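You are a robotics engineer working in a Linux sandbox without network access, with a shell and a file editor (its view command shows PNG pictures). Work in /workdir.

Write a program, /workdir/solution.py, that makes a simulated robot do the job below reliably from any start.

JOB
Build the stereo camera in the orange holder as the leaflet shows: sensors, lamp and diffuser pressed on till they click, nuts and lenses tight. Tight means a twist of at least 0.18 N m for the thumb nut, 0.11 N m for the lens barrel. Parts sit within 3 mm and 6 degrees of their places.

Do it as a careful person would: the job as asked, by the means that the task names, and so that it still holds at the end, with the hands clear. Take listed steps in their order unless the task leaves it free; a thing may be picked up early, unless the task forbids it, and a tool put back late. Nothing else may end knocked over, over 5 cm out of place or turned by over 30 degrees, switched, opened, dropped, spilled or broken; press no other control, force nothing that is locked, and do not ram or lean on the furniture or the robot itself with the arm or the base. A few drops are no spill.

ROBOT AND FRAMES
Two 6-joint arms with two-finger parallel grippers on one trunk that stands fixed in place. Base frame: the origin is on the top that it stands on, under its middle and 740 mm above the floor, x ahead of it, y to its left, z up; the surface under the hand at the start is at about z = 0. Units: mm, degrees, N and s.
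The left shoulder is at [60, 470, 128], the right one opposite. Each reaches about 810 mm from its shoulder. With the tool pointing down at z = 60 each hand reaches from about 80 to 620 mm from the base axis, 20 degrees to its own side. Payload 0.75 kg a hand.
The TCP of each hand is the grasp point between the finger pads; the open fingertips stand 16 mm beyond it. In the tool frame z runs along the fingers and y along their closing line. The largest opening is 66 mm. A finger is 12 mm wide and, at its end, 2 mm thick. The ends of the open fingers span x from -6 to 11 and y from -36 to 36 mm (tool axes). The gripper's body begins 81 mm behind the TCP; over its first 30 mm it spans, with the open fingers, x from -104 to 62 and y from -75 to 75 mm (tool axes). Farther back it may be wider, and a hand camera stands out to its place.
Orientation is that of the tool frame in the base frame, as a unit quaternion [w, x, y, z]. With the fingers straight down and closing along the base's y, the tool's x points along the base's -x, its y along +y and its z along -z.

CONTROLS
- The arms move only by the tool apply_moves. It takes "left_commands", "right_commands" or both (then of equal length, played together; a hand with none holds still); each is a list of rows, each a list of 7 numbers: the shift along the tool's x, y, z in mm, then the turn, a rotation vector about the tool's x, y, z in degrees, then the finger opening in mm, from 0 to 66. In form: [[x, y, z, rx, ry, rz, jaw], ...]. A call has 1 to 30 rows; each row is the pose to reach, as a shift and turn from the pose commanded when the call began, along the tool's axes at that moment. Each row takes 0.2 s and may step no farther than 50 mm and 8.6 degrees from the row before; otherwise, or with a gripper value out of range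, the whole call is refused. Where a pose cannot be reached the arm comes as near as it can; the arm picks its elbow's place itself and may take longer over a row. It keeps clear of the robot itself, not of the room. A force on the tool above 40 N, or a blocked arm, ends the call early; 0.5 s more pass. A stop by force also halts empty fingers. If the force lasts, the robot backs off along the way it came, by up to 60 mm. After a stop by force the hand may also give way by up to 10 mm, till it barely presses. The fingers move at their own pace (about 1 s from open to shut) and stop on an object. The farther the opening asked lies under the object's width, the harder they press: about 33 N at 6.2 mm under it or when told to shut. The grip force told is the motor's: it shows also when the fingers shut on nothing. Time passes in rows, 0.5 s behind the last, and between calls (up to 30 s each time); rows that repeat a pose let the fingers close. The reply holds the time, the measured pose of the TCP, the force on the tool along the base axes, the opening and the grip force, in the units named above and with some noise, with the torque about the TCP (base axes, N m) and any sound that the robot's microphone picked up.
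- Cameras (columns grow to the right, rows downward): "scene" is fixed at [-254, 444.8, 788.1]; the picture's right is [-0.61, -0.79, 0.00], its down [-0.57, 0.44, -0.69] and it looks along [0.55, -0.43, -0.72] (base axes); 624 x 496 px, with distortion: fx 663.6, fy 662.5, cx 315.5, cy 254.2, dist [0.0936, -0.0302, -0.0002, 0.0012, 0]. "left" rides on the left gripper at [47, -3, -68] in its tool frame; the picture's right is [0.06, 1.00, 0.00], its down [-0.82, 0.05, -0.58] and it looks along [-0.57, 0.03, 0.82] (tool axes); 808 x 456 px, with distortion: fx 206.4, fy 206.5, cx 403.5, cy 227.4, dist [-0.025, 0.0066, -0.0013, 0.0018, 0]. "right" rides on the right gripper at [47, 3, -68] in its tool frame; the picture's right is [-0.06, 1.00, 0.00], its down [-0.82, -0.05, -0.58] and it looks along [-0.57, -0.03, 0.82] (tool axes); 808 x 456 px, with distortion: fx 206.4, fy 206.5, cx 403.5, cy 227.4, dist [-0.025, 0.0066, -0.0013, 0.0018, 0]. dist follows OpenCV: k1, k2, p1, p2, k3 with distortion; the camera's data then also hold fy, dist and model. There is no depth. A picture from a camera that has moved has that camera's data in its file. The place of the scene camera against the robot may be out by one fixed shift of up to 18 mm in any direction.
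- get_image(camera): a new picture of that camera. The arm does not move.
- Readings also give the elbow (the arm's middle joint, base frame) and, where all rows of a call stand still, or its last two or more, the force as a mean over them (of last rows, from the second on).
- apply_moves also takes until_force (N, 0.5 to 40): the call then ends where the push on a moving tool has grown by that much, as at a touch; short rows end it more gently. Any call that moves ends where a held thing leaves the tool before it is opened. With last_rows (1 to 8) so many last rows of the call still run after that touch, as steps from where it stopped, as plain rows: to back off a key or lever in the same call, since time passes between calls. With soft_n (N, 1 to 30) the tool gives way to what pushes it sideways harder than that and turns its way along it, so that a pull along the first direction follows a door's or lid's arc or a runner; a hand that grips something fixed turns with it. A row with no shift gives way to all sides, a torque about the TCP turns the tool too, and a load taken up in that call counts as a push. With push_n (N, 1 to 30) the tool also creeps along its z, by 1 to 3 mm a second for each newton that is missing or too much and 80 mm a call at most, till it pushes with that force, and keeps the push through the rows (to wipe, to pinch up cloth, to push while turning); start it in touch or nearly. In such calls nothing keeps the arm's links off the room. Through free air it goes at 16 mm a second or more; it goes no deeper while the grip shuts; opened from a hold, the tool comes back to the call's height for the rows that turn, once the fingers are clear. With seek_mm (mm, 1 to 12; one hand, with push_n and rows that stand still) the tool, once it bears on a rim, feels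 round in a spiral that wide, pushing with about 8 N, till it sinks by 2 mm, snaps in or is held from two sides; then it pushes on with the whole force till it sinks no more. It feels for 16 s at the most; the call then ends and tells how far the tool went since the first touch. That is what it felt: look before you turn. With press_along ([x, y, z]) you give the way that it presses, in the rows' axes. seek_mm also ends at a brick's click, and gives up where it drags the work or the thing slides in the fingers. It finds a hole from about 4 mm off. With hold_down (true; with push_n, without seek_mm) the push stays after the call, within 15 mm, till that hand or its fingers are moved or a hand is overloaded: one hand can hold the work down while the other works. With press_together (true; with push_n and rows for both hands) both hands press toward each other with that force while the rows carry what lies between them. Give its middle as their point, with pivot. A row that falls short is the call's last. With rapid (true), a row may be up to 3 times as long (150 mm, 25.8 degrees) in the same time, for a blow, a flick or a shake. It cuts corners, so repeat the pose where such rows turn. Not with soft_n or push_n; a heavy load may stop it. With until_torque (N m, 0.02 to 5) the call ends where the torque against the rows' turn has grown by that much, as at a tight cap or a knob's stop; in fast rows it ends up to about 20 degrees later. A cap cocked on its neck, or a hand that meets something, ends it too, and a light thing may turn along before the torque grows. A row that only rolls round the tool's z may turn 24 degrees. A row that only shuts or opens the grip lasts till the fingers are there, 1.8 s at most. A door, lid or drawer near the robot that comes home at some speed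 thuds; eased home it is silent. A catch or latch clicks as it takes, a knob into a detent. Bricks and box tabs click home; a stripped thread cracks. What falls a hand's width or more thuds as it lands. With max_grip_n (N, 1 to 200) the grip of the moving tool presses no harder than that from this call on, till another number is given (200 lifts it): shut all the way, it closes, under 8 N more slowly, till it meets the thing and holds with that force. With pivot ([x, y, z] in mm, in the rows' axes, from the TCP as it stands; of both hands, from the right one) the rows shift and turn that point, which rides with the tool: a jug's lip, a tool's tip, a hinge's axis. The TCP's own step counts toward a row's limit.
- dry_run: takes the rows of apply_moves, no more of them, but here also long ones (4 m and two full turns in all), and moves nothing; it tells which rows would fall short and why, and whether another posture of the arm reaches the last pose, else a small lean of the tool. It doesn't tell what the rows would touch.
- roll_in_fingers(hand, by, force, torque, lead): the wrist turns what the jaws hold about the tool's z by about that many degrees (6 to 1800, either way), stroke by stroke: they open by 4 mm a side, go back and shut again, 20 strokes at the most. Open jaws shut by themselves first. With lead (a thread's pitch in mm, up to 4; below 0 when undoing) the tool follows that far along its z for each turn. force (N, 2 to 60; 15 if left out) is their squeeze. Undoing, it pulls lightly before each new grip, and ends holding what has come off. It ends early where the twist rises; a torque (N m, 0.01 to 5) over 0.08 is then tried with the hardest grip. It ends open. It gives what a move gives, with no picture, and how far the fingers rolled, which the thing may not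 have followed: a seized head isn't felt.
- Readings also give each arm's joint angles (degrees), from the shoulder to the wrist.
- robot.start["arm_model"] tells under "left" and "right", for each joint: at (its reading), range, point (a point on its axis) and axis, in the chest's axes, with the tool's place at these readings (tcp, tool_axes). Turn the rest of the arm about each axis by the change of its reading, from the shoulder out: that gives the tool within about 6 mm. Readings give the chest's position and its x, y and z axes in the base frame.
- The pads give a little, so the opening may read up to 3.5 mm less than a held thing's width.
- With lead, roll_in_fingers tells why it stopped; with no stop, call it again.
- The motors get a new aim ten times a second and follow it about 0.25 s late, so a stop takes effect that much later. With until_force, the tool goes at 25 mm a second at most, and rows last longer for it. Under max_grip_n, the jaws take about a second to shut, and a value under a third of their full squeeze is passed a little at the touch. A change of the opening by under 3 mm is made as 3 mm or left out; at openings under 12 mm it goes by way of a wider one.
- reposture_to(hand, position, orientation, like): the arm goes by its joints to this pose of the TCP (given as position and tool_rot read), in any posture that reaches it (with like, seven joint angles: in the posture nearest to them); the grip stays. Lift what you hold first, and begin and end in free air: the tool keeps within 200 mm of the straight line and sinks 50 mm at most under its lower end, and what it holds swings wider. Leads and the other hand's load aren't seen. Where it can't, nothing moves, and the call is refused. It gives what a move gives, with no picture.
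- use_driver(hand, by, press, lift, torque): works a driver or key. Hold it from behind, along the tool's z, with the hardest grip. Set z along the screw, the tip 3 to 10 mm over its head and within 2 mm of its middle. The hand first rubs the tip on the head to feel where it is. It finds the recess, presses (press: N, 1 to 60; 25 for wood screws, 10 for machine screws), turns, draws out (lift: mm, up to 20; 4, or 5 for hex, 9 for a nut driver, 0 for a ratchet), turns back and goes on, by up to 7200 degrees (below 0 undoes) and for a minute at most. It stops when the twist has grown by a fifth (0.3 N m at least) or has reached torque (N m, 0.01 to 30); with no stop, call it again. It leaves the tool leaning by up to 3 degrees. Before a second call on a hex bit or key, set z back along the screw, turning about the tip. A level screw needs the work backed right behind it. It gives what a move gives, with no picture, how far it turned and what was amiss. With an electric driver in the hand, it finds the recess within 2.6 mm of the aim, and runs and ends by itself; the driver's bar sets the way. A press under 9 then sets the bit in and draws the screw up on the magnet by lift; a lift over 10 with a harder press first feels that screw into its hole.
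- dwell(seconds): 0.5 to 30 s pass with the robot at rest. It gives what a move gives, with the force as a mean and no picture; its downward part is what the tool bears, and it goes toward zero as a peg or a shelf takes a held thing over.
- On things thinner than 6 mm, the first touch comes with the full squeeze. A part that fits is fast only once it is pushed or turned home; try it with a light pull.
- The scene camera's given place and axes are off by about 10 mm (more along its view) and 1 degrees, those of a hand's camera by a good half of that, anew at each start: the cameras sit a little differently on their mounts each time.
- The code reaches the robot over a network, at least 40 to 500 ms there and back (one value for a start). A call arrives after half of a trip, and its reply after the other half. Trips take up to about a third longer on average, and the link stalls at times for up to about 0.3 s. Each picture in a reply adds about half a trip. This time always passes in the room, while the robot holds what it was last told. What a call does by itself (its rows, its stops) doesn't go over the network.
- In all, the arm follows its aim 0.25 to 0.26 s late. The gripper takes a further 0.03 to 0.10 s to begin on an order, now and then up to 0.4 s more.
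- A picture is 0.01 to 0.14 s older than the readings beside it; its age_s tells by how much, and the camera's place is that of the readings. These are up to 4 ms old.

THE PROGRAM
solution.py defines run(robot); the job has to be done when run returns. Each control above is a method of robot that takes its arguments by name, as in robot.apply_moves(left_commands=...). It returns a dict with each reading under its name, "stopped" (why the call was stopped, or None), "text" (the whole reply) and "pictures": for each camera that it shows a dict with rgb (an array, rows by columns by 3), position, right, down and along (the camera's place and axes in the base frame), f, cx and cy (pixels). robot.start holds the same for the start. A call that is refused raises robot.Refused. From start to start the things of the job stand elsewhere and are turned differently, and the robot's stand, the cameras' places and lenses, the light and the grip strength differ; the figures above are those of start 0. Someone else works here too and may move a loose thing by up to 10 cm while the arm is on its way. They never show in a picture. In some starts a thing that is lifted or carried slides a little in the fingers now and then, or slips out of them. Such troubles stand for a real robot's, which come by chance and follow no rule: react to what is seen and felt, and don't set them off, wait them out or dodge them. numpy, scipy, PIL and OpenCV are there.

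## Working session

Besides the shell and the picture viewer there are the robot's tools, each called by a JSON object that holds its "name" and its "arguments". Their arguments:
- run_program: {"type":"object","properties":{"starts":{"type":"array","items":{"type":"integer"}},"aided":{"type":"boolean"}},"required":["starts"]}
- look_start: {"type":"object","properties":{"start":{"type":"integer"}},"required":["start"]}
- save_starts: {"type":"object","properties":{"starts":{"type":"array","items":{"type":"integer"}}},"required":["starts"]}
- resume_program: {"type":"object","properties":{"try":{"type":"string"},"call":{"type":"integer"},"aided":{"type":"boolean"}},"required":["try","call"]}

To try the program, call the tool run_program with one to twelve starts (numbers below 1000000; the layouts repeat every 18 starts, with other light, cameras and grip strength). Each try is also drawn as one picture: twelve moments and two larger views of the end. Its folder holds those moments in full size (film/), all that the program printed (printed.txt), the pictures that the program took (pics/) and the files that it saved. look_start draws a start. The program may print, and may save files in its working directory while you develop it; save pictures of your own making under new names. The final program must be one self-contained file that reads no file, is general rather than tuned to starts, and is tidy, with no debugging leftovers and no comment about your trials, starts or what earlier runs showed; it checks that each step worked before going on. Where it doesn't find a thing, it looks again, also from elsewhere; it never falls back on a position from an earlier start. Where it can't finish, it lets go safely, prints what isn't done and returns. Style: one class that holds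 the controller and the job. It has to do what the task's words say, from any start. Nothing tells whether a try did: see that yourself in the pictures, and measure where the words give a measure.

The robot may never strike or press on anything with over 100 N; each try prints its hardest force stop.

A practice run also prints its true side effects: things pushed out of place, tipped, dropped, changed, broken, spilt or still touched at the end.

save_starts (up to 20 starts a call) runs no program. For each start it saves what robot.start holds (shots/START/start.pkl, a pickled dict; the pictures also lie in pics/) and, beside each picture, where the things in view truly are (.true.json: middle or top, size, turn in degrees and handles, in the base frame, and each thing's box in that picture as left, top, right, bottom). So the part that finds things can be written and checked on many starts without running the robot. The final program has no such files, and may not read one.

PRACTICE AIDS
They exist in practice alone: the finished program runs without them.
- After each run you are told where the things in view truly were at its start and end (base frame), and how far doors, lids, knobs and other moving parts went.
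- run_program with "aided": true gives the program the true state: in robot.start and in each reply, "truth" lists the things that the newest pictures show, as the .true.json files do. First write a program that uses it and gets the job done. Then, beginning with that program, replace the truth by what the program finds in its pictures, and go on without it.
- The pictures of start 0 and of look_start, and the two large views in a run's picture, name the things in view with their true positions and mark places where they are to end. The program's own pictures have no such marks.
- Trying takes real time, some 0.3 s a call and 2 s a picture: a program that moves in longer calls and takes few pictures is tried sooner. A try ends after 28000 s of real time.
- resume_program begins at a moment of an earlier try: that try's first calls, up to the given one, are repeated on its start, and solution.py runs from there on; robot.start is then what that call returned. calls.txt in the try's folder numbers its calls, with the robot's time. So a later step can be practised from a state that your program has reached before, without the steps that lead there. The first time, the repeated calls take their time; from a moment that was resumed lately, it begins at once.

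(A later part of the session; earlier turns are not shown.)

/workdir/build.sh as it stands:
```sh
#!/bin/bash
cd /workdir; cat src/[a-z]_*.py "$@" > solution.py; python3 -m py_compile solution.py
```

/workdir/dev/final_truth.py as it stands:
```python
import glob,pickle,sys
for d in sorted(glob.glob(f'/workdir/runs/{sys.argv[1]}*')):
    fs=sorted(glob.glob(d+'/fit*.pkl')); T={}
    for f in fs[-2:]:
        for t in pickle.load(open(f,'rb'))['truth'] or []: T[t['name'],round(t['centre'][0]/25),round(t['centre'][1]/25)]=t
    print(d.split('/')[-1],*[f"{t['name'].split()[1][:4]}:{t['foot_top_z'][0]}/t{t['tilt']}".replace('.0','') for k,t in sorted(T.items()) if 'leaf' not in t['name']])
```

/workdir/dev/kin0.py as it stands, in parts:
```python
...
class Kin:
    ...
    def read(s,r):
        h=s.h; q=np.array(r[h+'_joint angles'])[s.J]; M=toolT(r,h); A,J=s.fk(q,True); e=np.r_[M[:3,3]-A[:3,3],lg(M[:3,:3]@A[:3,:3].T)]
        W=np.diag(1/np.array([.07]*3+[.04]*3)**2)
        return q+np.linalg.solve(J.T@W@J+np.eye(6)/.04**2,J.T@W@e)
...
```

```bash
cd /workdir && cat src/j_job.py; cat dev/full.py; cat dev/brief.sh
```

```text
    # ------------------------------------------------------------------------------- the whole job

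    def search(self, kind):
        """Looks over the table from more and more places till a part of the kind turns up."""
        missed = next((place for name, place in reversed(self.decoys) if name == kind.name), np.zeros(3))
        for arm in sorted(self.arms, key=lambda arm: norm(arm.chain.points[0] - missed)):
            stops = [self.side_pose(arm, *stop) for stop in OVERVIEW + SECOND_LOOKS]
            for stop in sorted(stops, key=lambda stop: norm(stop[:3, 3] - missed)):
                if self.loose(kind):
                    return
                self.make_room(arm)
                if self.travel(arm, stop):
                    self.take_stock(chart_of(self.picture(arm), self.pose(arm.camera)))
        if not self.loose(kind):
            self.decoys.clear()
            self.upset.add(kind.name)

    def loose(self, kind):
        return [part for part in self.parts if part.kind is kind and part.carrier is None and part.base is not None]

    def first_grip(self, arm, part, grips):
        """The first of the grips by which the arm can take a loose part, or None."""
        return next((grip for grip in grips if self.choose_grasp(arm, part, grip, self.pose(part)) is not None), None)

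    def fetch(self, arm, part, grips_for):
        """Measures a loose part and takes it by the first of its grips that will do. Tells whether it did."""
        self.make_room(arm)
        arm.jaw = 66
        self.orient(arm)
        grip = self.inspect(arm, part) and self.first_grip(arm, part, grips_for(part))
        return bool(grip) and self.pick(arm, part, grip)

    def bring_near(self, part):
        """Moves a part to where both arms can take it straight from above, and toward standing if it has tipped."""
        arms = sorted(self.arms, key=lambda arm: radius_of(arm.chain, self.pose(part)))
        arm = next((arm for grip in self.grips_to_move(part) for arm in arms if self.first_grip(arm, part, [grip])), arms[0])
        if self.fetch(arm, part, self.grips_to_move):
            self.put_down(arm)

    def is_seated(self, job):
        """Whether the last look showed the part in its place."""
        misfit = self.misfit(job)
        return job.part.support > 0.35 and norm(misfit[:2, 3]) < 3 and self.height_over(job) < 3 and tilt_of(misfit) < 6

    def is_askew(self, job):
        misfit = self.misfit(job)
        return tilt_of(misfit) > 2 or norm(misfit[:3, 3]) > 1.1

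    def release(self, job):
        """Lets go of a part on its seat. Tells whether it is then seen to stay there."""
        arm, part = job.arm, job.part
        self.attach(part, job.carrier, job.seat @ self.misfit(job), RELEASED_DOUBT)
        self.let_go(arm)
        self.stir()
        self.look(arm)
        for _ in range(3):
            if job.step.fixing == "click" and self.is_askew(job):
                self.level(job)
        for height in (130, 170):
            goal = None if self.is_seated(job) else self.viewpoint(arm, self.pose(part), height, height - 110)
            if goal is not None and self.travel(arm, goal):
                self.attach(part, job.carrier, job.seat, RELEASED_DOUBT)
                self.look(arm)
        if not self.is_seated(job):
            self.put_on(part, None, self.pose(part), STANDING_DOUBT)
            self.upset.add(part.kind.name)
            return False
        x, y, *_, yaw = as_six(self.misfit(job))
        self.attach(part, job.carrier, job.seat @ upright(*np.clip([x, y], -1, 1), 0, np.clip(yaw, -3, 3)), SEATED_DOUBT)
        return True

    def take_off(self, arm, nut):
        """Lifts off a nut that is upside down, which only its thread shows, and lays it on its side."""
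        self.put_on(nut, None, self.pose(nut) @ lying(NUT, 180), RELEASED_DOUBT)
        self.upset.add(NUT.name)
        grip = self.first_grip(arm, nut, self.grips_to_move(nut))
        if grip and self.pick(arm, nut, grip):
            self.put_down(arm)

    def install(self, arm, part, step, carrier, spot):
        """Takes the held part to its place and fixes it there. Tells whether it did."""
        if not self.check_hold(arm, part):
            return False
        job, clicks = Job(arm, part, carrier, self.seat_for(arm, part, carrier, spot), step), self.clicks
        if job.seat is None or not self.travel(arm, self.goal_for(job, step.entry + 25)):
            return False
        if not self.check_hold(arm, part) or not self.lower(job):
            return False
        if step.fixing != "screw":
            return (self.lay(job) if step.fixing == "lay" else self.press(job, clicks)) and self.release(job)
        outcome, seated = self.screw(job), self.release(job)
        if seated and outcome == "spinning" and part.kind is NUT:
            self.take_off(arm, part)
            return False
        if seated and outcome != "tight":
            self.faults.append(f"a {part.kind.name} is in place but did not prove tight")
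        return seated

    def attempt(self, step, carrier, spot):
        """Finds a part for a step, and installs it or hands it on to the better arm. Tells whether it is installed."""
        self.empty_hands()
        self.search(step.kind)
        target = self.pose(carrier) @ spot
        options = [(arm, part, bool(self.first_grip(arm, part, self.grips_to_install(part))))
                   for arm, part in itertools.product(self.arms, self.loose(step.kind))
                   if self.choose_grasp(arm, part, GRIPS[step.kind.name], target) is not None]
        if not options:
            return False
        radii = [radius_of(arm.chain, target) for arm, *_ in options]
        arm, part, ready = options[np.argmin([max(radius, 500) + 0.01 * radius - 45 * option[2]
                                              for radius, option in zip(radii, options)])]
        if ready:
            return self.fetch(arm, part, self.grips_to_install) and self.install(arm, part, step, carrier, spot)
        self.bring_near(part)
        return False

    def carry_out(self, step, place):
        """Gets one part of a step into its place, trying anew after each mishap. Tells whether it did."""
        carrier = next(node for node in [self.holder, *self.parts] if node.kind is step.onto)
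        return any(self.attempt(step, carrier, upright(place, 0, step.height)) for _ in range(ATTEMPTS))

    def empty_hands(self):
        for arm in self.arms:
            if self.held_by(arm) and self.holds(arm):
                self.glide(arm, self.above(arm, self.pose(arm.tool), CLEAR_HEIGHT), pace=6)
                self.put_down(arm)
            elif self.held_by(arm):
                self.leave_behind(arm)

    def stand_clear(self):
        self.empty_hands()
        for arm in self.arms:
            self.set_jaw(arm, max(arm.jaw, min(arm.width + 12, 66)))
            self.travel(arm, self.side_pose(arm, *PARKING))

    def build(self):
        """Does the leaflet's steps in their order, clears the hands away and says how it went."""
        left = [(step, place) for step in STEPS for place in step.places]
        try:
            if self.survey():
                while left and self.carry_out(*left[0]):
                    left.pop(0)
        except (self.robot.Refused, np.linalg.LinAlgError) as error:
            self.faults.append(f"the work was broken off ({error})")
        self.stand_clear()
        self.faults += [f"a {step.kind.name} is not in place" for step, _ in left]
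        print("Not done: " + "; ".join(self.faults) + "." if self.faults else "The camera is built.")


def run(robot):
    CameraBuilder(robot).build()
def run(robot):
    import traceback
    c = Dev(robot)
    try: c.build(); c.log('END')
    except Exception: c.log('CRASH', traceback.format_exc()[-1500:]); print('DEV CRASH')
#!/bin/bash
# brief.sh run : key events of each start
for d in /workdir/runs/$1*; do echo "== $(basename $d) $(tail -1 $d/printed.txt | cut -c1-100) $(tail -1 $d/log.txt | cut -c1-30)"; grep -E -A${A:-0} --no-group-separator -e "${2:--> False|SLID|\*|CRASH|tighten False|bring_near|lowered False|seated False}" $d/log.txt | grep -v "'snap'\|torque grew\|twist against" | cut -c1-${W:-150} | head -${N:-30}; done
```

```bash
cd /workdir && ./build.sh dev/wrap.py dev/full.py && python3 -c "import ast;ast.parse(open('solution.py').read())" && wc -l solution.py && rm -rf /tmp/src_ctx8 && cp -r src /tmp/src_ctx8
```

```text
1839 solution.py
```

{"name": "run_program", "arguments": {"starts": [89,90,91,92,93,94,95,96,97,98,99,100], "aided": true}}

```text
start 89: the program ran to its end; ended at 668 s after 366 calls; force stops 0; side effects: none; picture: runs/047_start89/film.png
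truly, at the start (base frame, mm): camera housing middle [214.0, 257.0, 24.0], turned 147.0 degrees; camera board middle [374.0, 335.0, 8.0], turned 93.0 degrees; camera cover middle [596.0, -324.0, 15.0], turned -85.0 degrees; image sensor middle [252.0, 115.0, 7.0], turned -55.0 degrees; thumb nut middle [314.0, -81.0, 6.0], turned 106.0 degrees; lens barrel middle [475.0, -368.0, 14.0], turned 161.0 degrees; image sensor middle [442.0, 268.0, 7.0], turned 51.0 degrees; thumb nut middle [248.0, 2.0, 6.0], turned -44.0 degrees; lens barrel middle [446.0, -156.0, 14.0], turned 88.0 degrees; fill lamp middle [169.0, -24.0, 11.0], turned -122.0 degrees; lamp diffuser middle [101.0, -257.0, 8.0], turned -27.0 degrees; camera leaflet middle [617.0, 49.0, 133.0], turned -91.0 degrees
truly, at the end (base frame, mm): camera housing middle [390.0, 30.0, 32.0], turned 90.0 degrees; camera cover middle [390.0, 30.0, 37.0], turned -91.0 degrees; image sensor middle [390.0, 66.0, 33.0], turned -91.0 degrees; thumb nut middle [314.0, -81.0, 6.0], turned 106.0 degrees; lens barrel middle [475.0, -368.0, 14.0], turned 161.0 degrees; thumb nut middle [391.0, 112.0, 51.0], turned -37.0 degrees; lens barrel middle [446.0, -156.0, 14.0], turned 88.0 degrees; fill lamp middle [169.0, -24.0, 11.0], turned -122.0 degrees; lamp diffuser middle [101.0, -257.0, 8.0], turned -27.0 degrees
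Not done: a nut is not in place; a lens is not in place; a lens is not in place; a lamp is not in place; a diffuser is not in place.

start 90: the program ran to its end; ended at 1048 s after 504 calls; force stops 0; side effects: none; picture: runs/047_start90/film.png
truly, at the start (base frame, mm): camera housing middle [132.0, 188.0, 24.0], turned -130.0 degrees; camera board middle [311.0, 212.0, 8.0], turned -56.0 degrees; camera cover middle [376.0, -246.0, 15.0], turned -85.0 degrees; image sensor middle [412.0, 130.0, 7.0], turned 37.0 degrees; thumb nut middle [227.0, -75.0, 6.0], turned -1.0 degrees; lens barrel middle [178.0, -365.0, 14.0], turned 51.0 degrees; image sensor middle [462.0, 266.0, 7.0], turned 33.0 degrees; thumb nut middle [227.0, -468.0, 6.0], turned -120.0 degrees; lens barrel middle [415.0, -78.0, 14.0], turned -175.0 degrees; fill lamp middle [462.0, -1.0, 11.0], turned 164.0 degrees; lamp diffuser middle [206.0, -128.0, 8.0], turned -179.0 degrees; camera leaflet middle [589.0, -20.0, 133.0], turned -90.0 degrees
truly, at the end (base frame, mm): camera housing middle [341.0, -20.0, 32.0], turned -90.0 degrees; camera cover middle [341.0, -20.0, 36.0], turned -90.0 degrees; image sensor middle [341.0, 17.0, 33.0], turned 0.0 degrees; thumb nut middle [341.0, 62.0, 51.0], turned -3.0 degrees; lens barrel middle [341.0, -56.0, 59.0], turned 83.0 degrees; thumb nut middle [341.0, -102.0, 51.0], turned -85.0 degrees; lens barrel middle [341.0, 16.0, 59.0], turned -135.0 degrees; fill lamp middle [341.0, -20.0, 55.0], turned -159.0 degrees; lamp diffuser middle [341.0, -20.0, 69.0], turned -163.0 degrees
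The camera is built.

start 91: the program ran to its end; ended at 1049 s after 505 calls; force stops 0; side effects: none; picture: runs/047_start91/film.png
truly, at the start (base frame, mm): camera housing middle [47.0, 264.0, 24.0], turned -12.0 degrees; camera board middle [339.0, 405.0, 8.0], turned -62.0 degrees; camera cover middle [477.0, -189.0, 15.0], turned 112.0 degrees; image sensor middle [510.0, 521.0, 7.0], turned 117.0 degrees; thumb nut middle [275.0, 280.0, 6.0], turned 168.0 degrees; lens barrel middle [259.0, -265.0, 14.0], turned -164.0 degrees; image sensor middle [277.0, 192.0, 7.0], turned -141.0 degrees; thumb nut middle [247.0, 87.0, 6.0], turned -35.0 degrees; lens barrel middle [155.0, 132.0, 14.0], turned -11.0 degrees; fill lamp middle [237.0, -108.0, 11.0], turned -178.0 degrees; lamp diffuser middle [229.0, -26.0, 8.0], turned 26.0 degrees; camera leaflet middle [534.0, 234.0, 133.0], turned -94.0 degrees
truly, at the end (base frame, mm): camera housing middle [340.0, 130.0, 32.0], turned -90.0 degrees; camera cover middle [339.0, 130.0, 36.0], turned -90.0 degrees; thumb nut middle [340.0, 212.0, 51.0], turned 165.0 degrees; lens barrel middle [339.0, 94.0, 59.0], turned -171.0 degrees; thumb nut middle [340.0, 48.0, 51.0], turned -64.0 degrees; lens barrel middle [339.0, 166.0, 59.0], turned -46.0 degrees; fill lamp middle [339.0, 130.0, 55.0], turned 136.0 degrees; lamp diffuser middle [339.0, 130.0, 69.0], turned 8.0 degrees; camera leaflet middle [534.0, 234.0, 133.0], turned -94.0 degrees
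The camera is built.

start 92: the program ran to its end; ended at 1101 s after 549 calls; force stops 0; side effects: none; picture: runs/047_start92/film.png
truly, at the start (base frame, mm): camera housing middle [101.0, 276.0, 24.0], turned -92.0 degrees; camera board middle [448.0, 355.0, 8.0], turned 4.0 degrees; camera cover middle [403.0, -389.0, 15.0], turned 142.0 degrees; image sensor middle [259.0, 91.0, 7.0], turned -145.0 degrees; thumb nut middle [130.0, -203.0, 6.0], turned 159.0 degrees; lens barrel middle [172.0, -97.0, 14.0], turned -87.0 degrees; image sensor middle [374.0, 163.0, 7.0], turned 77.0 degrees; thumb nut middle [165.0, -152.0, 6.0], turned -119.0 degrees; lens barrel middle [251.0, 12.0, 14.0], turned 91.0 degrees; fill lamp middle [378.0, -214.0, 11.0], turned -160.0 degrees; lamp diffuser middle [268.0, -323.0, 8.0], turned -180.0 degrees; camera leaflet middle [571.0, -40.0, 133.0], turned -90.0 degrees
truly, at the end (base frame, mm): camera housing middle [340.0, -20.0, 32.0], turned -90.0 degrees; camera cover middle [340.0, -20.0, 36.0], turned -90.0 degrees; thumb nut middle [339.0, -102.0, 51.0], turned 107.0 degrees; lens barrel middle [340.0, 16.0, 59.0], turned -140.0 degrees; thumb nut middle [340.0, 62.0, 51.0], turned -120.0 degrees; lens barrel middle [340.0, -56.0, 59.0], turned 83.0 degrees; fill lamp middle [340.0, -20.0, 55.0], turned -103.0 degrees; lamp diffuser middle [340.0, -20.0, 69.0], turned -168.0 degrees
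The camera is built.

start 93: the program ran to its end; ended at 1070 s after 556 calls; force stops 0; side effects: none; picture: runs/047_start93/film.png
truly, at the start (base frame, mm): camera housing middle [200.0, 130.0, 24.0], turned 120.0 degrees; camera board middle [407.0, 347.0, 8.0], turned 76.0 degrees; camera cover middle [568.0, -343.0, 15.0], turned 161.0 degrees; image sensor middle [309.0, -12.0, 7.0], turned -111.0 degrees; thumb nut middle [195.0, -48.0, 6.0], turned 89.0 degrees; lens barrel middle [390.0, -172.0, 14.0], turned 3.0 degrees; image sensor middle [557.0, 274.0, 7.0], turned -71.0 degrees; thumb nut middle [332.0, -137.0, 6.0], turned -129.0 degrees; lens barrel middle [155.0, -314.0, 14.0], turned -89.0 degrees; fill lamp middle [315.0, -404.0, 11.0], turned 146.0 degrees; lamp diffuser middle [361.0, -287.0, 8.0], turned 33.0 degrees; camera leaflet middle [639.0, -20.0, 133.0], turned -90.0 degrees
truly, at the end (base frame, mm): camera housing middle [391.0, -20.0, 32.0], turned -90.0 degrees; camera cover middle [391.0, -19.0, 36.0], turned -90.0 degrees; thumb nut middle [391.0, 62.0, 51.0], turned 80.0 degrees; lens barrel middle [391.0, -55.0, 59.0], turned 13.0 degrees; thumb nut middle [391.0, -102.0, 51.0], turned -139.0 degrees; lens barrel middle [391.0, 17.0, 59.0], turned -21.0 degrees; fill lamp middle [391.0, -19.0, 55.0], turned -151.0 degrees; lamp diffuser middle [391.0, -19.0, 69.0], turned 49.0 degrees
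The camera is built.

start 94: the program ran to its end; ended at 1233 s after 590 calls; force stops 0; side effects: none; picture: runs/047_start94/film.png
truly, at the start (base frame, mm): camera housing middle [62.0, 276.0, 24.0], turned 69.0 degrees; camera board middle [333.0, 372.0, 8.0], turned -85.0 degrees; camera cover middle [404.0, -260.0, 15.0], turned 9.0 degrees; image sensor middle [239.0, 282.0, 7.0], turned -179.0 degrees; thumb nut middle [235.0, -301.0, 6.0], turned -45.0 degrees; lens barrel middle [183.0, -131.0, 14.0], turned -49.0 degrees; image sensor middle [400.0, 469.0, 7.0], turned -79.0 degrees; thumb nut middle [127.0, -80.0, 6.0], turned 73.0 degrees; lens barrel middle [175.0, 63.0, 14.0], turned -173.0 degrees; fill lamp middle [413.0, -12.0, 11.0], turned -101.0 degrees; lamp diffuser middle [357.0, -103.0, 8.0], turned 164.0 degrees; camera leaflet middle [543.0, 179.0, 133.0], turned -91.0 degrees
truly, at the end (base frame, mm): camera housing middle [290.0, 80.0, 32.0], turned 90.0 degrees; camera cover middle [291.0, 79.0, 36.0], turned -90.0 degrees; thumb nut middle [290.0, -2.0, 51.0], turned -3.0 degrees; lens barrel middle [291.0, 43.0, 59.0], turned -83.0 degrees; thumb nut middle [290.0, 162.0, 51.0], turned 78.0 degrees; lens barrel middle [291.0, 115.0, 59.0], turned 93.0 degrees; fill lamp middle [291.0, 79.0, 55.0], turned -82.0 degrees; lamp diffuser middle [291.0, 79.0, 69.0], turned 135.0 degrees; camera leaflet middle [543.0, 179.0, 133.0], turned -91.0 degrees
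The camera is built.

start 95: the program ran to its end; ended at 1206 s after 551 calls; force stops 0; side effects: none; picture: runs/047_start95/film.png
truly, at the start (base frame, mm): camera housing middle [180.0, 341.0, 24.0], turned -16.0 degrees; camera board middle [381.0, 1.0, 8.0], turned 101.0 degrees; camera cover middle [412.0, -238.0, 15.0], turned -86.0 degrees; image sensor middle [289.0, 192.0, 7.0], turned 72.0 degrees; thumb nut middle [270.0, -108.0, 6.0], turned 8.0 degrees; image sensor middle [152.0, 216.0, 7.0], turned 106.0 degrees; thumb nut middle [329.0, -203.0, 6.0], turned 168.0 degrees; lens barrel middle [338.0, -132.0, 14.0], turned 22.0 degrees; fill lamp middle [252.0, -234.0, 11.0], turned -119.0 degrees; lamp diffuser middle [202.0, -329.0, 8.0], turned -99.0 degrees; camera leaflet middle [536.0, 140.0, 133.0], turned -90.0 degrees
truly, at the end (base frame, mm): camera housing middle [291.0, 29.0, 32.0], turned -90.0 degrees; camera cover middle [291.0, 29.0, 36.0], turned -90.0 degrees; thumb nut middle [291.0, -53.0, 51.0], turned -21.0 degrees; lens barrel middle [291.0, -7.0, 59.0], turned -26.0 degrees; thumb nut middle [291.0, 111.0, 51.0], turned -141.0 degrees; lens barrel middle [291.0, 65.0, 59.0], turned -44.0 degrees; fill lamp middle [291.0, 29.0, 55.0], turned -153.0 degrees; lamp diffuser middle [291.0, 29.0, 69.0], turned -131.0 degrees; camera leaflet middle [536.0, 140.0, 133.0], turned -90.0 degrees
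The camera is built.

start 96: the program ran to its end; ended at 908 s after 470 calls; force stops 0; side effects: none; picture: runs/047_start96/film.png
truly, at the start (base frame, mm): camera housing middle [96.0, 197.0, 24.0], turned 67.0 degrees; camera board middle [312.0, 215.0, 8.0], turned -123.0 degrees; camera cover middle [497.0, -325.0, 15.0], turned 175.0 degrees; image sensor middle [504.0, 268.0, 7.0], turned -157.0 degrees; thumb nut middle [423.0, 8.0, 6.0], turned -178.0 degrees; lens barrel middle [237.0, -223.0, 14.0], turned 4.0 degrees; image sensor middle [529.0, 357.0, 7.0], turned -120.0 degrees; thumb nut middle [300.0, -338.0, 6.0], turned -153.0 degrees; lens barrel middle [445.0, -398.0, 14.0], turned -80.0 degrees; fill lamp middle [275.0, -129.0, 11.0], turned 85.0 degrees; lamp diffuser middle [271.0, -172.0, 8.0], turned 3.0 degrees; camera leaflet middle [570.0, -8.0, 133.0], turned -91.0 degrees
truly, at the end (base frame, mm): camera housing middle [339.0, -21.0, 32.0], turned 90.0 degrees; camera cover middle [340.0, -20.0, 36.0], turned -90.0 degrees; image sensor middle [339.0, 15.0, 33.0], turned -179.0 degrees; thumb nut middle [339.0, 61.0, 51.0], turned 156.0 degrees; lens barrel middle [340.0, -56.0, 59.0], turned 63.0 degrees; thumb nut middle [339.0, -103.0, 51.0], turned -167.0 degrees; lens barrel middle [340.0, 16.0, 59.0], turned -79.0 degrees; fill lamp middle [340.0, -20.0, 55.0], turned 138.0 degrees; lamp diffuser middle [340.0, -20.0, 69.0], turned 8.0 degrees
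The camera is built.

start 97: the program ran to its end; ended at 1133 s after 530 calls; force stops 0; side effects: none; picture: runs/047_start97/film.png
truly, at the start (base frame, mm): camera housing middle [199.0, 208.0, 24.0], turned -115.0 degrees; camera board middle [358.0, 399.0, 8.0], turned -126.0 degrees; camera cover middle [235.0, -4.0, 15.0], turned 133.0 degrees; image sensor middle [578.0, 352.0, 7.0], turned -36.0 degrees; thumb nut middle [399.0, -46.0, 6.0], turned -96.0 degrees; lens barrel middle [153.0, -223.0, 14.0], turned 83.0 degrees; image sensor middle [512.0, 444.0, 7.0], turned -15.0 degrees; thumb nut middle [321.0, 159.0, 6.0], turned 94.0 degrees; lens barrel middle [450.0, 98.0, 14.0], turned -44.0 degrees; fill lamp middle [436.0, -102.0, 11.0], turned -59.0 degrees; lamp diffuser middle [465.0, -321.0, 8.0], turned -148.0 degrees; camera leaflet middle [628.0, 68.0, 133.0], turned -92.0 degrees
truly, at the end (base frame, mm): camera housing middle [390.0, 130.0, 32.0], turned -90.0 degrees; camera cover middle [390.0, 129.0, 36.0], turned 90.0 degrees; thumb nut middle [390.0, 48.0, 51.0], turned -65.0 degrees; lens barrel middle [391.0, 93.0, 59.0], turned 130.0 degrees; thumb nut middle [390.0, 212.0, 51.0], turned 93.0 degrees; lens barrel middle [390.0, 165.0, 59.0], turned -148.0 degrees; fill lamp middle [390.0, 130.0, 56.0], turned -91.0 degrees; lamp diffuser middle [390.0, 130.0, 69.0], turned -138.0 degrees
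The camera is built.

start 98: the program ran to its end; ended at 1286 s after 625 calls; force stops 0; side effects: none; picture: runs/047_start98/film.png
truly, at the start (base frame, mm): camera housing middle [186.0, 291.0, 24.0], turned -11.0 degrees; camera board middle [403.0, 432.0, 8.0], turned 8.0 degrees; camera cover middle [535.0, -363.0, 15.0], turned -63.0 degrees; image sensor middle [281.0, 202.0, 7.0], turned 30.0 degrees; thumb nut middle [437.0, -181.0, 6.0], turned -22.0 degrees; lens barrel middle [465.0, -23.0, 14.0], turned -139.0 degrees; image sensor middle [327.0, 70.0, 7.0], turned 141.0 degrees; thumb nut middle [333.0, -360.0, 6.0], turned 91.0 degrees; lens barrel middle [317.0, -157.0, 14.0], turned -80.0 degrees; fill lamp middle [335.0, -66.0, 11.0], turned 151.0 degrees; lamp diffuser middle [209.0, -177.0, 8.0], turned 106.0 degrees; camera leaflet middle [614.0, 7.0, 133.0], turned -86.0 degrees
truly, at the end (base frame, mm): camera housing middle [389.0, 30.0, 32.0], turned -90.0 degrees; camera cover middle [390.0, 29.0, 36.0], turned 90.0 degrees; thumb nut middle [389.0, -52.0, 51.0], turned -27.0 degrees; lens barrel middle [390.0, -7.0, 59.0], turned -75.0 degrees; thumb nut middle [390.0, 112.0, 51.0], turned 158.0 degrees; lens barrel middle [390.0, 65.0, 59.0], turned -45.0 degrees; fill lamp middle [390.0, 29.0, 55.0], turned 104.0 degrees; lamp diffuser middle [390.0, 29.0, 69.0], turned 53.0 degrees
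The camera is built.

start 99: the program ran to its end; ended at 1337 s after 670 calls; force stops 0; side effects: none; picture: runs/047_start99/film.png
truly, at the start (base frame, mm): camera housing middle [322.0, 379.0, 24.0], turned -61.0 degrees; camera board middle [51.0, 205.0, 8.0], turned 54.0 degrees; camera cover middle [274.0, -191.0, 15.0], turned -123.0 degrees; image sensor middle [470.0, 519.0, 7.0], turned 128.0 degrees; thumb nut middle [47.0, -162.0, 6.0], turned -163.0 degrees; lens barrel middle [113.0, -89.0, 14.0], turned -174.0 degrees; image sensor middle [219.0, 166.0, 7.0], turned -111.0 degrees; thumb nut middle [179.0, 51.0, 6.0], turned -178.0 degrees; lens barrel middle [232.0, 92.0, 14.0], turned 90.0 degrees; fill lamp middle [124.0, 80.0, 11.0], turned -35.0 degrees; lamp diffuser middle [145.0, -257.0, 8.0], turned -153.0 degrees; camera leaflet middle [539.0, 130.0, 133.0], turned -90.0 degrees
truly, at the end (base frame, mm): camera housing middle [290.0, 130.0, 32.0], turned -90.0 degrees; camera cover middle [290.0, 129.0, 36.0], turned 90.0 degrees; thumb nut middle [290.0, 48.0, 51.0], turned 178.0 degrees; lens barrel middle [290.0, 93.0, 59.0], turned 161.0 degrees; thumb nut middle [290.0, 212.0, 51.0], turned -143.0 degrees; lens barrel middle [290.0, 165.0, 59.0], turned 45.0 degrees; fill lamp middle [290.0, 129.0, 55.0], turned 7.0 degrees; lamp diffuser middle [290.0, 129.0, 69.0], turned 161.0 degrees; camera leaflet middle [539.0, 130.0, 133.0], turned -90.0 degrees
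The camera is built.

start 100: the program ran to its end; ended at 1203 s after 514 calls; force stops 0; side effects: none; picture: runs/047_start100/film.png
truly, at the start (base frame, mm): camera housing middle [120.0, 219.0, 24.0], turned -133.0 degrees; camera board middle [152.0, -36.0, 8.0], turned -175.0 degrees; camera cover middle [389.0, -233.0, 15.0], turned -88.0 degrees; image sensor middle [272.0, 345.0, 7.0], turned -80.0 degrees; thumb nut middle [364.0, 45.0, 6.0], turned -101.0 degrees; lens barrel middle [302.0, -354.0, 14.0], turned -41.0 degrees; image sensor middle [389.0, 219.0, 7.0], turned 11.0 degrees; thumb nut middle [289.0, -290.0, 6.0], turned -2.0 degrees; lens barrel middle [255.0, -209.0, 14.0], turned 34.0 degrees; fill lamp middle [171.0, -227.0, 11.0], turned -103.0 degrees; lamp diffuser middle [319.0, -164.0, 8.0], turned -78.0 degrees; camera leaflet middle [539.0, 30.0, 133.0], turned -90.0 degrees
truly, at the end (base frame, mm): camera housing middle [291.0, 29.0, 32.0], turned -90.0 degrees; camera cover middle [291.0, 30.0, 36.0], turned -90.0 degrees; thumb nut middle [291.0, 111.0, 51.0], turned -129.0 degrees; lens barrel middle [291.0, 66.0, 59.0], turned -92.0 degrees; thumb nut middle [291.0, -53.0, 51.0], turned -23.0 degrees; lens barrel middle [291.0, -6.0, 59.0], turned 78.0 degrees; fill lamp middle [291.0, 30.0, 55.0], turned -155.0 degrees; lamp diffuser middle [291.0, 30.0, 69.0], turned -114.0 degrees
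The camera is built.
```

```bash
cd /workdir && tail -60 runs/047_start89/log.txt | cut -c1-200; python3 dev/final_truth.py 047 2>&1 | tail -30
```

```text
290 540s pick r nut [ 311.1  -79.1   -0.    -0.     0.  -168.7] grip24.5/1 -> False F[ 1.  2. -1.] w37.0 g0.0
290 540s orient r -> None F[ 1.  2. -1.] w37.0 g0.0
291 542s travel r [296. -82. 115.] gap [-1.1 -0.1  1.4  0.   0.1  0.1] -> True 
292 542s   fit r 0.84 d [ 0.2  0.2  0.1  0.1 -0.   0. ] hold:1.00 hous:0.78 cove:0.68 nut:0.94
292 542s inspect r nut [311.1 -79.2   0.    0.   -0.   89.7] -> True 
293 545s travel r [314. -78.  43.] gap [ 0.3  0.2  0.8  0.1  0.1 -0.2] -> True 
294 545s   fit r 0.79 d [ 0.   0.2 -0.2  0.   0.1  0. ] hold:1.00 hous:0.52 cove:0.49 nut:0.91
299 555s pick r nut [311.  -79.1   0.    0.   -0.   93.7] grip24.5/1 -> False F[1. 1. 0.] w37.0 g0.0
299 555s orient r -> None F[1. 1. 0.] w37.0 g0.0
300 557s travel r [297. -84. 115.] gap [ 0.3 -0.4  0.   0.1  0.   0.1] -> True 
301 557s   fit r 0.85 d [ 0.1  0.1 -0.   0.  -0.1  0. ] hold:1.00 hous:0.59 cove:0.76 nut:0.98
301 557s inspect r nut [311.1 -79.2   0.   -0.   -0.  140.2] -> True 
302 560s travel r [314. -79.  43.] gap [ 0.9  1.1  1.4  0.1 -0.2 -0. ] -> True 
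303 560s   fit r 0.75 d [-0.1 -0.3 -0.3 -0.   0.  -0.1] hold:0.83 hous:0.51 cove:0.48 nut:0.91
308 570s pick r nut [311.2 -79.1   0.    0.    0.  137.1] grip24.5/1 -> False F[-0. -1. -2.] w37.0 g0.1
308 570s orient r -> None F[-0. -1. -2.] w37.0 g0.1
309 572s travel r [296. -80. 115.] gap [-0.7  0.5 -0.3 -0.1  0.2 -0. ] -> True 
310 572s   fit r 0.91 d [-0.2 -0.2 -0.1 -0.1  0.1 -0. ] hold:0.98 hous:0.86 cove:0.76 nut:0.95
310 572s inspect r nut [311.5 -78.9   0.    0.    0.  174.8] -> True 
311 575s travel r [314. -78.  43.] gap [-0.  -1.2 -0.9 -0.1  0.   0.1] -> True 
312 575s   fit r 0.81 d [0.4 0.4 0.1 0.1 0.  0. ] hold:0.93 hous:0.56 cove:0.59 nut:0.93
317 585s pick r nut [311.3 -78.9  -0.    0.   -0.  175.8] grip24.5/1 -> False F[4. 4. 1.] w37.0 g0.1
317 585s orient r -> None F[4. 4. 1.] w37.0 g0.1
318 587s travel r [297. -82. 115.] gap [ 0.2 -0.8  0.3  0.3 -0.  -0. ] -> True 
319 587s   fit r 0.85 d [ 0.1  0.   0.  -0.  -0.1 -0. ] hold:1.00 hous:0.71 cove:0.70 nut:0.96
319 587s inspect r nut [311.4 -79.    0.    0.   -0.  135.7] -> True 
320 590s travel r [314. -78.  43.] gap [-0.1  0.5  1.1  0.  -0.1 -0.1] -> True 
321 590s   fit r 0.80 d [-0.   0.  -0.3 -0.   0.1  0. ] hold:1.00 hous:0.60 cove:0.53 nut:0.89
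326 600s pick r nut [311.3 -78.9  -0.    0.    0.  139.9] grip24.5/1 -> False F[3. 5. 1.] w37.0 g0.1
326 600s orient r -> None F[3. 5. 1.] w37.0 g0.1
327 602s travel r [297. -84. 115.] gap [-0.4  0.8  0.4  0.1 -0.1  0. ] -> True 
328 602s   fit r 0.85 d [ 0.1  0.2  0.   0.1 -0.1  0.1] hold:1.00 hous:0.67 cove:0.74 nut:0.98
328 602s inspect r nut [311.2 -79.    0.    0.   -0.  179.1] -> True 
329 605s travel r [314. -78.  43.] gap [-0.4  0.3  0.4 -0.1  0.1  0. ] -> True 
330 605s   fit r 0.81 d [ 0.2 -0.1 -0.1 -0.   0.   0. ] hold:1.00 hous:0.54 cove:0.64 nut:0.88
335 616s pick r nut [ 311.1  -78.9   -0.    -0.     0.  -178.2] grip24.5/1 -> False F[-1. -2. -2.] w37.0 g0.0
335 616s orient r -> None F[-1. -2. -2.] w37.0 g0.0
336 618s travel r [297. -83. 115.] gap [0.2 0.1 1.3 0.2 0.  0.1] -> True 
337 618s   fit r 0.83 d [ 0.1  0.1 -0.   0.1 -0.   0. ] hold:1.00 hous:0.60 cove:0.72 nut:0.95
337 618s inspect r nut [311.4 -79.    0.    0.    0.   34.1] -> True 
338 621s travel r [314. -79.  43.] gap [-0.3 -0.3  0.4 -0.1 -0.1  0.1] -> True 
339 621s   fit r 0.79 d [-0.  -0.4 -0.3 -0.2  0.  -0.1] hold:0.91 hous:0.51 cove:0.55 nut:0.89
345 633s pick r nut [311.5 -79.   -0.    0.    0.   36.8] grip24.5/1 -> False F[1. 0. 0.] w37.0 g0.1
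345 633s orient r -> None F[1. 0. 0.] w37.0 g0.1
346 635s travel r [297. -81. 115.] gap [ 0.2 -0.7 -0.1 -0.1  0.1  0.1] -> True 
347 635s   fit r 0.87 d [ 0.  0. -0.  0.  0.  0.] hold:1.00 hous:0.87 cove:0.66 nut:0.95
347 635s inspect r nut [311.7 -79.   -0.   -0.    0.  166.6] -> True 
348 638s travel r [315. -79.  43.] gap [ 1.7 -0.4 -0.2 -0.1  0.1 -0.2] -> True 
349 638s   fit r 0.84 d [ 0.  -0.1 -0.3 -0.2  0.  -0.1] hold:0.96 hous:0.61 cove:0.51 nut:0.95
354 647s pick r nut [311.8 -79.   -0.    0.    0.  165.5] grip24.5/1 -> False F[-1. -1. -1.] w37.0 g0.1
354 647s orient r -> None F[-1. -1. -1.] w37.0 g0.1
355 650s travel r [297. -79. 115.] gap [-0.4  0.  -0.5 -0.   0.  -0.3] -> True 
356 650s   fit r 0.93 d [ 0.   0.1 -0.1 -0.  -0.   0. ] hold:0.99 hous:0.83 cove:0.82 nut:0.98
356 650s inspect r nut [311.8 -79.1   0.   -0.    0.   32.5] -> True 
357 652s travel r [315. -79.  43.] gap [ 1.1 -0.6  0.9 -0.  -0.  -0.3] -> True 
358 652s   fit r 0.80 d [ 0.1 -0.2 -0.1 -0.1  0.  -0.1] hold:0.97 hous:0.45 cove:0.42 nut:0.94
362 661s pick r nut [311.9 -79.   -0.   -0.    0.   34.6] grip24.5/1 -> False F[1. 2. 0.] w37.0 g0.0
364 663s travel l [230. 400. 190.] gap [-0.2 -0.1 -0.4  0.   0.2 -0.1] -> True 
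366 668s travel r [ 230. -400.  190.] gap [ 0.7 -1.3 -0.8 -0.2 -0.  -0.1] -> True 
366 668s END
047_start100 boar:24/t0 cove:22/t0 hous:8/t0 lamp:45/t0 sens:26/t0 sens:26/t0 diff:61/t0 barr:45/t0 barr:45/t0 nut:45/t0 nut:45/t0
047_start89 boar:24/t0 cove:22/t0 hous:8/t0 lamp:0/t0 sens:26/t0 sens:26/t0 diff:0/t0 barr:0/t0 barr:0/t0 nut:0/t0 nut:45/t0
047_start90 boar:24/t0 cove:22/t0 hous:8/t0 lamp:45/t0 sens:26/t0 sens:26/t0 diff:61/t0 barr:45/t0 barr:45/t0 nut:45/t0 nut:45/t0
047_start91 boar:24/t0 cove:22/t0 hous:8/t0 lamp:45/t0 sens:26/t0 sens:26/t0 diff:61/t0 barr:45/t0 barr:45/t0 nut:45/t0 nut:45/t0
047_start92 boar:24/t0 cove:22/t0 hous:8/t0 lamp:45/t0 sens:26/t0 diff:61/t0 barr:45/t0 barr:45/t0 nut:45/t0 nut:45/t0
047_start93 boar:24/t0 cove:22/t0 hous:8/t0 lamp:45/t1 sens:26/t0 sens:26/t0 diff:61/t1 barr:45/t0 barr:45/t0 nut:45/t0 nut:45/t0
047_start94 boar:24/t0 cove:22/t0 hous:8/t0 lamp:45/t0 sens:26/t0 sens:26/t0 diff:61/t0 barr:45/t0 barr:45/t0 nut:45/t0 nut:45/t0
047_start95 boar:24/t0 cove:22/t0 hous:8/t0 lamp:45/t0 sens:26/t0 sens:26/t0 diff:61/t0 barr:45/t0 barr:45/t0 nut:45/t0 nut:45/t0
047_start96 boar:24/t0 cove:22/t0 hous:8/t0 lamp:45/t0 sens:26/t0 sens:26/t0 diff:61/t0 barr:45/t0 barr:45/t0 nut:45/t0 nut:45/t0
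047_start97 boar:24/t0 cove:22/t0 hous:8/t0 lamp:45/t2 sens:26/t0 sens:26/t0 diff:61/t2 barr:45/t0 barr:45/t0 nut:45/t0 nut:45/t0
047_start98 boar:24/t0 cove:22/t0 hous:8/t0 lamp:45/t0 sens:26/t0 sens:26/t0 diff:61/t0 barr:45/t0 barr:45/t0 nut:45/t0 nut:45/t0
047_start99 boar:24/t0 cove:22/t0 hous:8/t0 lamp:45/t0 sens:26/t0 sens:26/t0 diff:61/t0 barr:45/t0 barr:45/t0 nut:45/t0 nut:45/t0
```

```bash
cd /workdir && dev/brief.sh 047
```

```text
== 047_start100 The camera is built. 514 1203s END
120 291s bring_near  cover [178.8  -0.2   0.    0.    0.   90.1] -> None 
300 714s bring_near  lens [178.7  -0.6   0.    0.    0.   89.7] -> None 
425 990s bring_near  lamp [180.6  -0.8   0.    0.    0.   59.8] -> None 
440 1032s   SLID True [ 1.8  0.  -0.8  0.4  8.7 -0.1] w 16.8
477 1119s bring_near  diffuser [ 181.5   -0.2    0.    -0.    -0.  -150. ] -> None 
== 047_start89 Not done: a nut is not in place; a lens is not in place; a lens is not in place; a lamp is not in pl 366 668s END
107 208s pick r cover [ 592.8 -321.3   -0.    -0.     0.    94.6] grip54/9 -> False F[-6. -2. -2.] w66.0 g0.1
107 208s bring_near  cover [ 592.8 -321.3   -0.    -0.     0.    94.6] -> None 
124 246s bring_near  cover [177.8  61.1   0.    0.    0.   30.4] -> None 
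151 299s pick l nut [245.9   5.    0.   -0.   -0.   94. ] grip24.5/1 -> False F[ 3. -8.  1.] w38.1 g0.1
240 458s pick r nut [310.4 -78.5   0.   -0.   -0.  139.2] grip24.5/1 -> False F[-1. -3. -3.] w37.0 g0.2
249 473s pick r nut [310.4 -78.7   0.    0.   -0.   37.6] grip24.5/1 -> False F[4. 7. 2.] w37.0 g0.1
258 487s pick r nut [310.5 -78.7  -0.    0.   -0.   58.9] grip24.5/1 -> False F[-2. -2. -2.] w37.0 g0.1
270 507s pick r nut [310.6 -79.   -0.   -0.   -0.   53.3] grip24.5/1 -> False F[ 1.  1. -2.] w37.0 g0.1
280 523s pick r nut [ 310.8  -79.1   -0.    -0.     0.  -179.2] grip24.5/1 -> False F[ 0.  1. -1.] w37.0 g0.1
290 540s pick r nut [ 311.1  -79.1   -0.    -0.     0.  -168.7] grip24.5/1 -> False F[ 1.  2. -1.] w37.0 g0.0
299 555s pick r nut [311.  -79.1   0.    0.   -0.   93.7] grip24.5/1 -> False F[1. 1. 0.] w37.0 g0.0
308 570s pick r nut [311.2 -79.1   0.    0.    0.  137.1] grip24.5/1 -> False F[-0. -1. -2.] w37.0 g0.1
317 585s pick r nut [311.3 -78.9  -0.    0.   -0.  175.8] grip24.5/1 -> False F[4. 4. 1.] w37.0 g0.1
326 600s pick r nut [311.3 -78.9  -0.    0.    0.  139.9] grip24.5/1 -> False F[3. 5. 1.] w37.0 g0.1
335 616s pick r nut [ 311.1  -78.9   -0.    -0.     0.  -178.2] grip24.5/1 -> False F[-1. -2. -2.] w37.0 g0.0
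345 633s pick r nut [311.5 -79.   -0.    0.    0.   36.8] grip24.5/1 -> False F[1. 0. 0.] w37.0 g0.1
354 647s pick r nut [311.8 -79.   -0.    0.    0.  165.5] grip24.5/1 -> False F[-1. -1. -1.] w37.0 g0.1
362 661s pick r nut [311.9 -79.   -0.   -0.    0.   34.6] grip24.5/1 -> False F[1. 2. 0.] w37.0 g0.0
== 047_start90 The camera is built. 504 1048s END
108 233s bring_near  sensor [180.4  -0.6   0.    0.    0.    0. ] -> None 
364 774s bring_near  lens [ 179.9    0.4    0.    -0.    -0.  -149.9] -> None 
434 916s bring_near  lamp [179.7   1.    0.    0.    0.  104.9] -> None 
482 1004s   SLID True [ 0.5  0.3 -1.6  0.1 -0.6  0. ] w 16.9
== 047_start91 The camera is built. 505 1049s END
28 74s   SLID True [ 0.2 -0.1 -0.4  0.5 -0.1 -0.2] w 53.8
99 224s bring_near  sensor [180.1  -1.2   0.    0.    0.    0. ] -> None 
141 310s bring_near  cover [165.1 -14.9   0.    0.    0.  -89.9] -> None 
376 786s bring_near  lens [ 179.4   -0.8    0.    -0.    -0.  -150.2] -> None 
450 939s bring_near  lamp [ 182.6    0.4    0.    -0.    -0.  -165. ] -> None 
== 047_start92 The camera is built. 549 1101s END
25 66s   SLID True [-0.1  0.   0.4  0.4 -1.  -0.1] w 53.8
82 184s bring_near  sensor [180.2   0.3   0.    0.    0.   90. ] -> None 
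245 515s bring_near  nut [178.8   0.3   0.    0.    0.   90.1] -> None 
267 561s   SLID True [ 0.5  0.   0.4 -0.  14.9  0. ] w 24.7
269 566s    lowered False [ 0.4  0.5 14.7 -0.2 -1.2  0.1] F[ 2. -5. -0.] w24.7 g33.3
269 566s install l nut [   2.    -0.1   20.9  -26.7    0.2 -177.9] cover [  1.9   0.2  14.   -0.    0.  179.8] [-82.   0.  23.] gap [-425.5  -59.   -5
521 1047s   SLID True [ 1.2  0.4 -1.4  0.3  6.7 -0.1] w 16.6
523 1051s   SLID True [ 0.2 -0.2  2.1 -0.2  7.   0.1] w 16.6
== 047_start93 The camera is built. 556 1070s END
31 74s bring_near  housing [ 165.3   13.6    0.    -0.    -0.  -120. ] -> None 
78 169s bring_near  board [180.4  14.7   0.    0.    0.   29.8] -> None 
88 192s   SLID True [-0.2  0.   0.1 -0.  -0.  -0.2] w 22.8
144 302s bring_near  sensor [179.1  -0.5   0.    0.    0.  -89.8] -> None 
364 719s   SLID True [ 1.5  0.  -0.7 -0.3  1.2  0. ] w 26.6
418 820s bring_near  lens [ 178.9   -1.6    0.    -0.    -0.  -180. ] -> None 
522 1004s   SLID True [ 0.4  0.1 -0.7  0.1  0.6 -0. ] w 16.6
527 1016s   SLID True [-0.1 -0.   0.1 -0.1 -0.   0. ] w 16.6
== 047_start94 The camera is built. 590 1233s END
24 62s   SLID True [ 0.8  0.   0.5 -0.4 10.3  0.2] w 53.6
26 68s   SLID True [ 1.2 -0.2 -0.1  0.5 12.   0.1] w 53.6
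28 71s    lowered False [ 0.7 -0.2 13.8 -0.3  0.2  0. ] F[-1.  0. -2.] w53.6 g27.5
28 71s install l housing [ -2.6   0.1  20.3   0.3 -22.4   0.3] holder [291.6  81.    0.    0.    0.   90.2] [0. 0. 8.] gap [-291.6  -79.2  -34.1  115.
33 95s   SLID True [ 1.1 -0.2 -1.4 -0.2  0.  -0.1] w 53.6
118 266s pick l sensor [400.1 471.5   0.   -0.   -0.   11.5] grip21.5/1 -> False F[ 1.  0. -1.] w36.0 g0.1
160 352s bring_near  cover [165.  -13.8   0.    0.    0.  -60.3] -> None 
274 586s   SLID True [ 1.5  0.  -0.4  0.2 15.7 -0.1] w 24.5
276 591s    lowered False [ 1.1 -1.2 16.6 -0.2 -0.5  0. ] F[-1. -1. -2.] w24.5 g28.2
276 591s install r nut [  0.7   0.   20.1  26.5   0.4 177.8] cover [-0.2 -0.3 14.   0.  -0.1 -0.1] [-82.   0.  23.] gap [-370.7    2.   -58.3   42.  -
427 892s   SLID True [-0.7  0.1  4.7  0.  -0.  -0. ] w 26.3
432 904s bring_near  lens [179.4  -0.4   0.    0.    0.   59.9] -> None 
503 1047s bring_near  lamp [ 179.7    1.5    0.    -0.    -0.  -105. ] -> None 
519 1085s   SLID True [ 2.4 -0.  -1.  -0.3 11.1  0.1] w 16.6
564 1179s bring_near  diffuser [ 179.8    0.     0.    -0.    -0.  -149.7] -> None 
== 047_start95 The camera is built. 551 1206s END
27 70s   SLID True [ -1.1   0.4  -3.9   0.3 -14.8  -1. ] w 53.6
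32 80s bring_near  housing [179.3   1.8   0.    0.    0.   90.1] -> None 
144 309s bring_near  cover [180.1   0.2   0.    0.    0.   90.1] -> None 
172 383s pick r nut [ 333.2 -200.8   -0.    -0.    -0.   179.5] grip24.5/9 -> False F[1. 1. 0.] w38.0 g0.1
172 383s bring_near  nut [ 333.2 -200.8   -0.    -0.    -0.   179.5] -> None 
186 420s bring_near  nut [180.5  -0.8   0.    0.    0.   74.7] -> None 
269 602s   SLID True [ 0.2  0.  -0.5  0.2 -3.8  0. ] w 25.1
346 765s bring_near  lens [179.6   1.2   0.    0.    0.   89.9] -> None 
413 903s   SLID True [-0.1  0.   0.2 -0.   0.1  0. ] w 27.0
469 1023s bring_near  lamp [ 179.3    0.2    0.    -0.    -0.  -149.9] -> None 
515 1128s bring_near  diffuser [ 180.3    0.3    0.    -0.    -0.  -135.2] -> None 
527 1158s   SLID True [ 0.8  0.  -3.2 -0.   6.5  0. ] w 16.7
529 1162s   SLID True [-0.3 -0.2  1.7 -0.2 -6.7  0. ] w 16.7
== 047_start96 The camera is built. 470 908s END
32 81s   SLID True [ 0.2  0.1 -0.9  0.7 -0.1 -0. ] w 53.6
99 212s bring_near  sensor [180.7  -0.4   0.    0.    0.    0.2] -> None 
== 047_start97 The camera is built. 530 1133s END
230 498s bring_near  nut [179.   -0.5   0.    0.    0.  105.2] -> None 
376 797s bring_near  lens [ 177.8   -0.4    0.    -0.    -0.  -164.8] -> None 
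447 944s bring_near  lamp [ 176.1   -0.2    0.    -0.    -0.  -135.1] -> None 
462 982s   SLID True [ 1.4  0.1 -0.5  0.2  6.2 -0.1] w 16.8
473 1008s   SLID True [ 0.4 -0.   0.5  0.1  4.9 -0. ] w 16.8
502 1072s bring_near  diffuser [ 176.4   -0.5    0.    -0.    -0.  -119.8] -> None 
513 1100s   SLID True [-0.9 -0.2  3.3 -0.1  6.9  0. ] w 16.9
== 047_start98 The camera is built. 625 1286s END
34 76s   SLID True [ 0.2  0.1 -1.8  0.4 -0.7  0.1] w 53.8
139 281s bring_near  cover [ 178.8    0.7    0.    -0.    -0.  -120.1] -> None 
150 308s   SLID True [ 0.4  0.   2.5  0.1  0.1 -0.2] w 53.4
176 366s    * apply_moves stopped in row 9 (right hand): the held thing left the tool; the commanded pose is now the measured one {}
178 373s   SLID False [0. 0. 0. 0. 0. 0.] w 0.0
180 377s bring_near  nut [ 181.9   -0.1    0.    -0.    -0.  -134.9] -> None 
183 388s inspect l nut None -> False 
200 434s bring_near  nut [ 179.9    0.3    0.    -0.    -0.  -119.9] -> None 
385 809s bring_near  lens [180.1   0.3   0.    0.    0.  105.1] -> None 
397 837s   SLID True [-0.2 -0.   3.3  0.2  0.4  0. ] w 26.2
461 962s bring_near  lens [ 179.8    0.4    0.    -0.    -0.  -104.9] -> None 
538 1100s bring_near  lamp [ 181.    -0.3    0.    -0.    -0.  -165.1] -> None 
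594 1219s bring_near  diffuser [ 179.6    1.5    0.    -0.    -0.  -164.9] -> None 
== 047_start99 The camera is built. 670 1336s END
47 107s lay  -> False 
47 107s install l housing [  -4.    -0.4   15.6    7.9    1.4 -179.6] holder [286.2 129.4  -0.   -0.   -0.   89.7] [0. 0. 8.] gap [-287.3 -125.3  -17.
73 162s   SLID True [-0.2  0.1 -0.5 -0.3 -0.9  0.1] w 53.8
88 194s lay  -> False 
88 194s install l housing [  -3.4   -0.1   16.5    8.5    0.5 -179.5] holder [286.4 129.4   0.   -0.   -0.   89.7] [0. 0. 8.] gap [-287.2 -125.6  -17.
91 205s   SLID True [-0.3 -0.2  6.9  0.2 -0.2 -0.2] w 53.5
116 256s   SLID True [-0.7 -0.1 -1.  -0.  -0.6 -0.2] w 53.8
120 261s   SLID True [-0.2 -0.1  0.1 -0.1 -0.3  0.2] w 53.8
125 272s   SLID True [-0.3 -0.1 -0.2 -0.1 -0.1  0.2] w 53.8
211 442s bring_near  cover [179.7 -29.3   0.    0.    0.  -30. ] -> None 
255 530s   SLID True [ 1.9  0.1 -1.8  0.1 12.7 -0. ] w 24.4
263 546s    lowered False [ 0.2 -1.3 16.4 -0.  -0.3  0.1] F[-1.  2. -2.] w24.4 g32.8
263 546s install l nut [   0.4    0.1   18.   -21.1   -5.9 -148.9] cover [ 0.1  0.9 14.2 -0.   0.   0.1] [82.  0. 23.] gap [-208.  -213.8  -56.5 -101.
285 590s   SLID True [ 2.4  0.1 -2.3 -0.2 13.9  0.1] w 24.4
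287 594s    lowered False [-0.6  0.1 15.3  0.4  0.  -0.1] F[ 3. -2. -0.] w24.4 g32.9
287 594s install l nut [   0.1   -0.    17.5  -21.3   -2.8 -163.6] cover [-0.5  0.7 14.1 -0.   0.   0.2] [82.  0. 23.] gap [-207.3 -214.2  -54.8  -83.
313 645s   SLID True [ 1.9  0.1 -2.1 -0.   7.7 -0. ] w 24.4
320 661s   SLID True [ 0.7  0.1 -1.1  0.1 10.6 -0.1] w 24.4
322 665s    lowered False [ 1.6  0.2 14.8  0.  -0.2 -0.1] F[ 4. -3.  0.] w24.4 g32.9
322 665s install l nut [ -1.   -0.   17.7  28.3   0.1 177.5] cover [-1.9  1.  14.1 -0.   0.   0.3] [82.  0. 23.] gap [-206.7 -214.   -54.5  -82.  -141
418 858s bring_near  nut [179.8   1.1   0.    0.    0.   75. ] -> None 
497 1005s   SLID True [-0.9 -0.   0.7  0.1 -0.2 -0. ] w 26.3
634 1267s bring_near  diffuser [ 179.1   -1.3    0.    -0.    -0.  -165.1] -> None 
```

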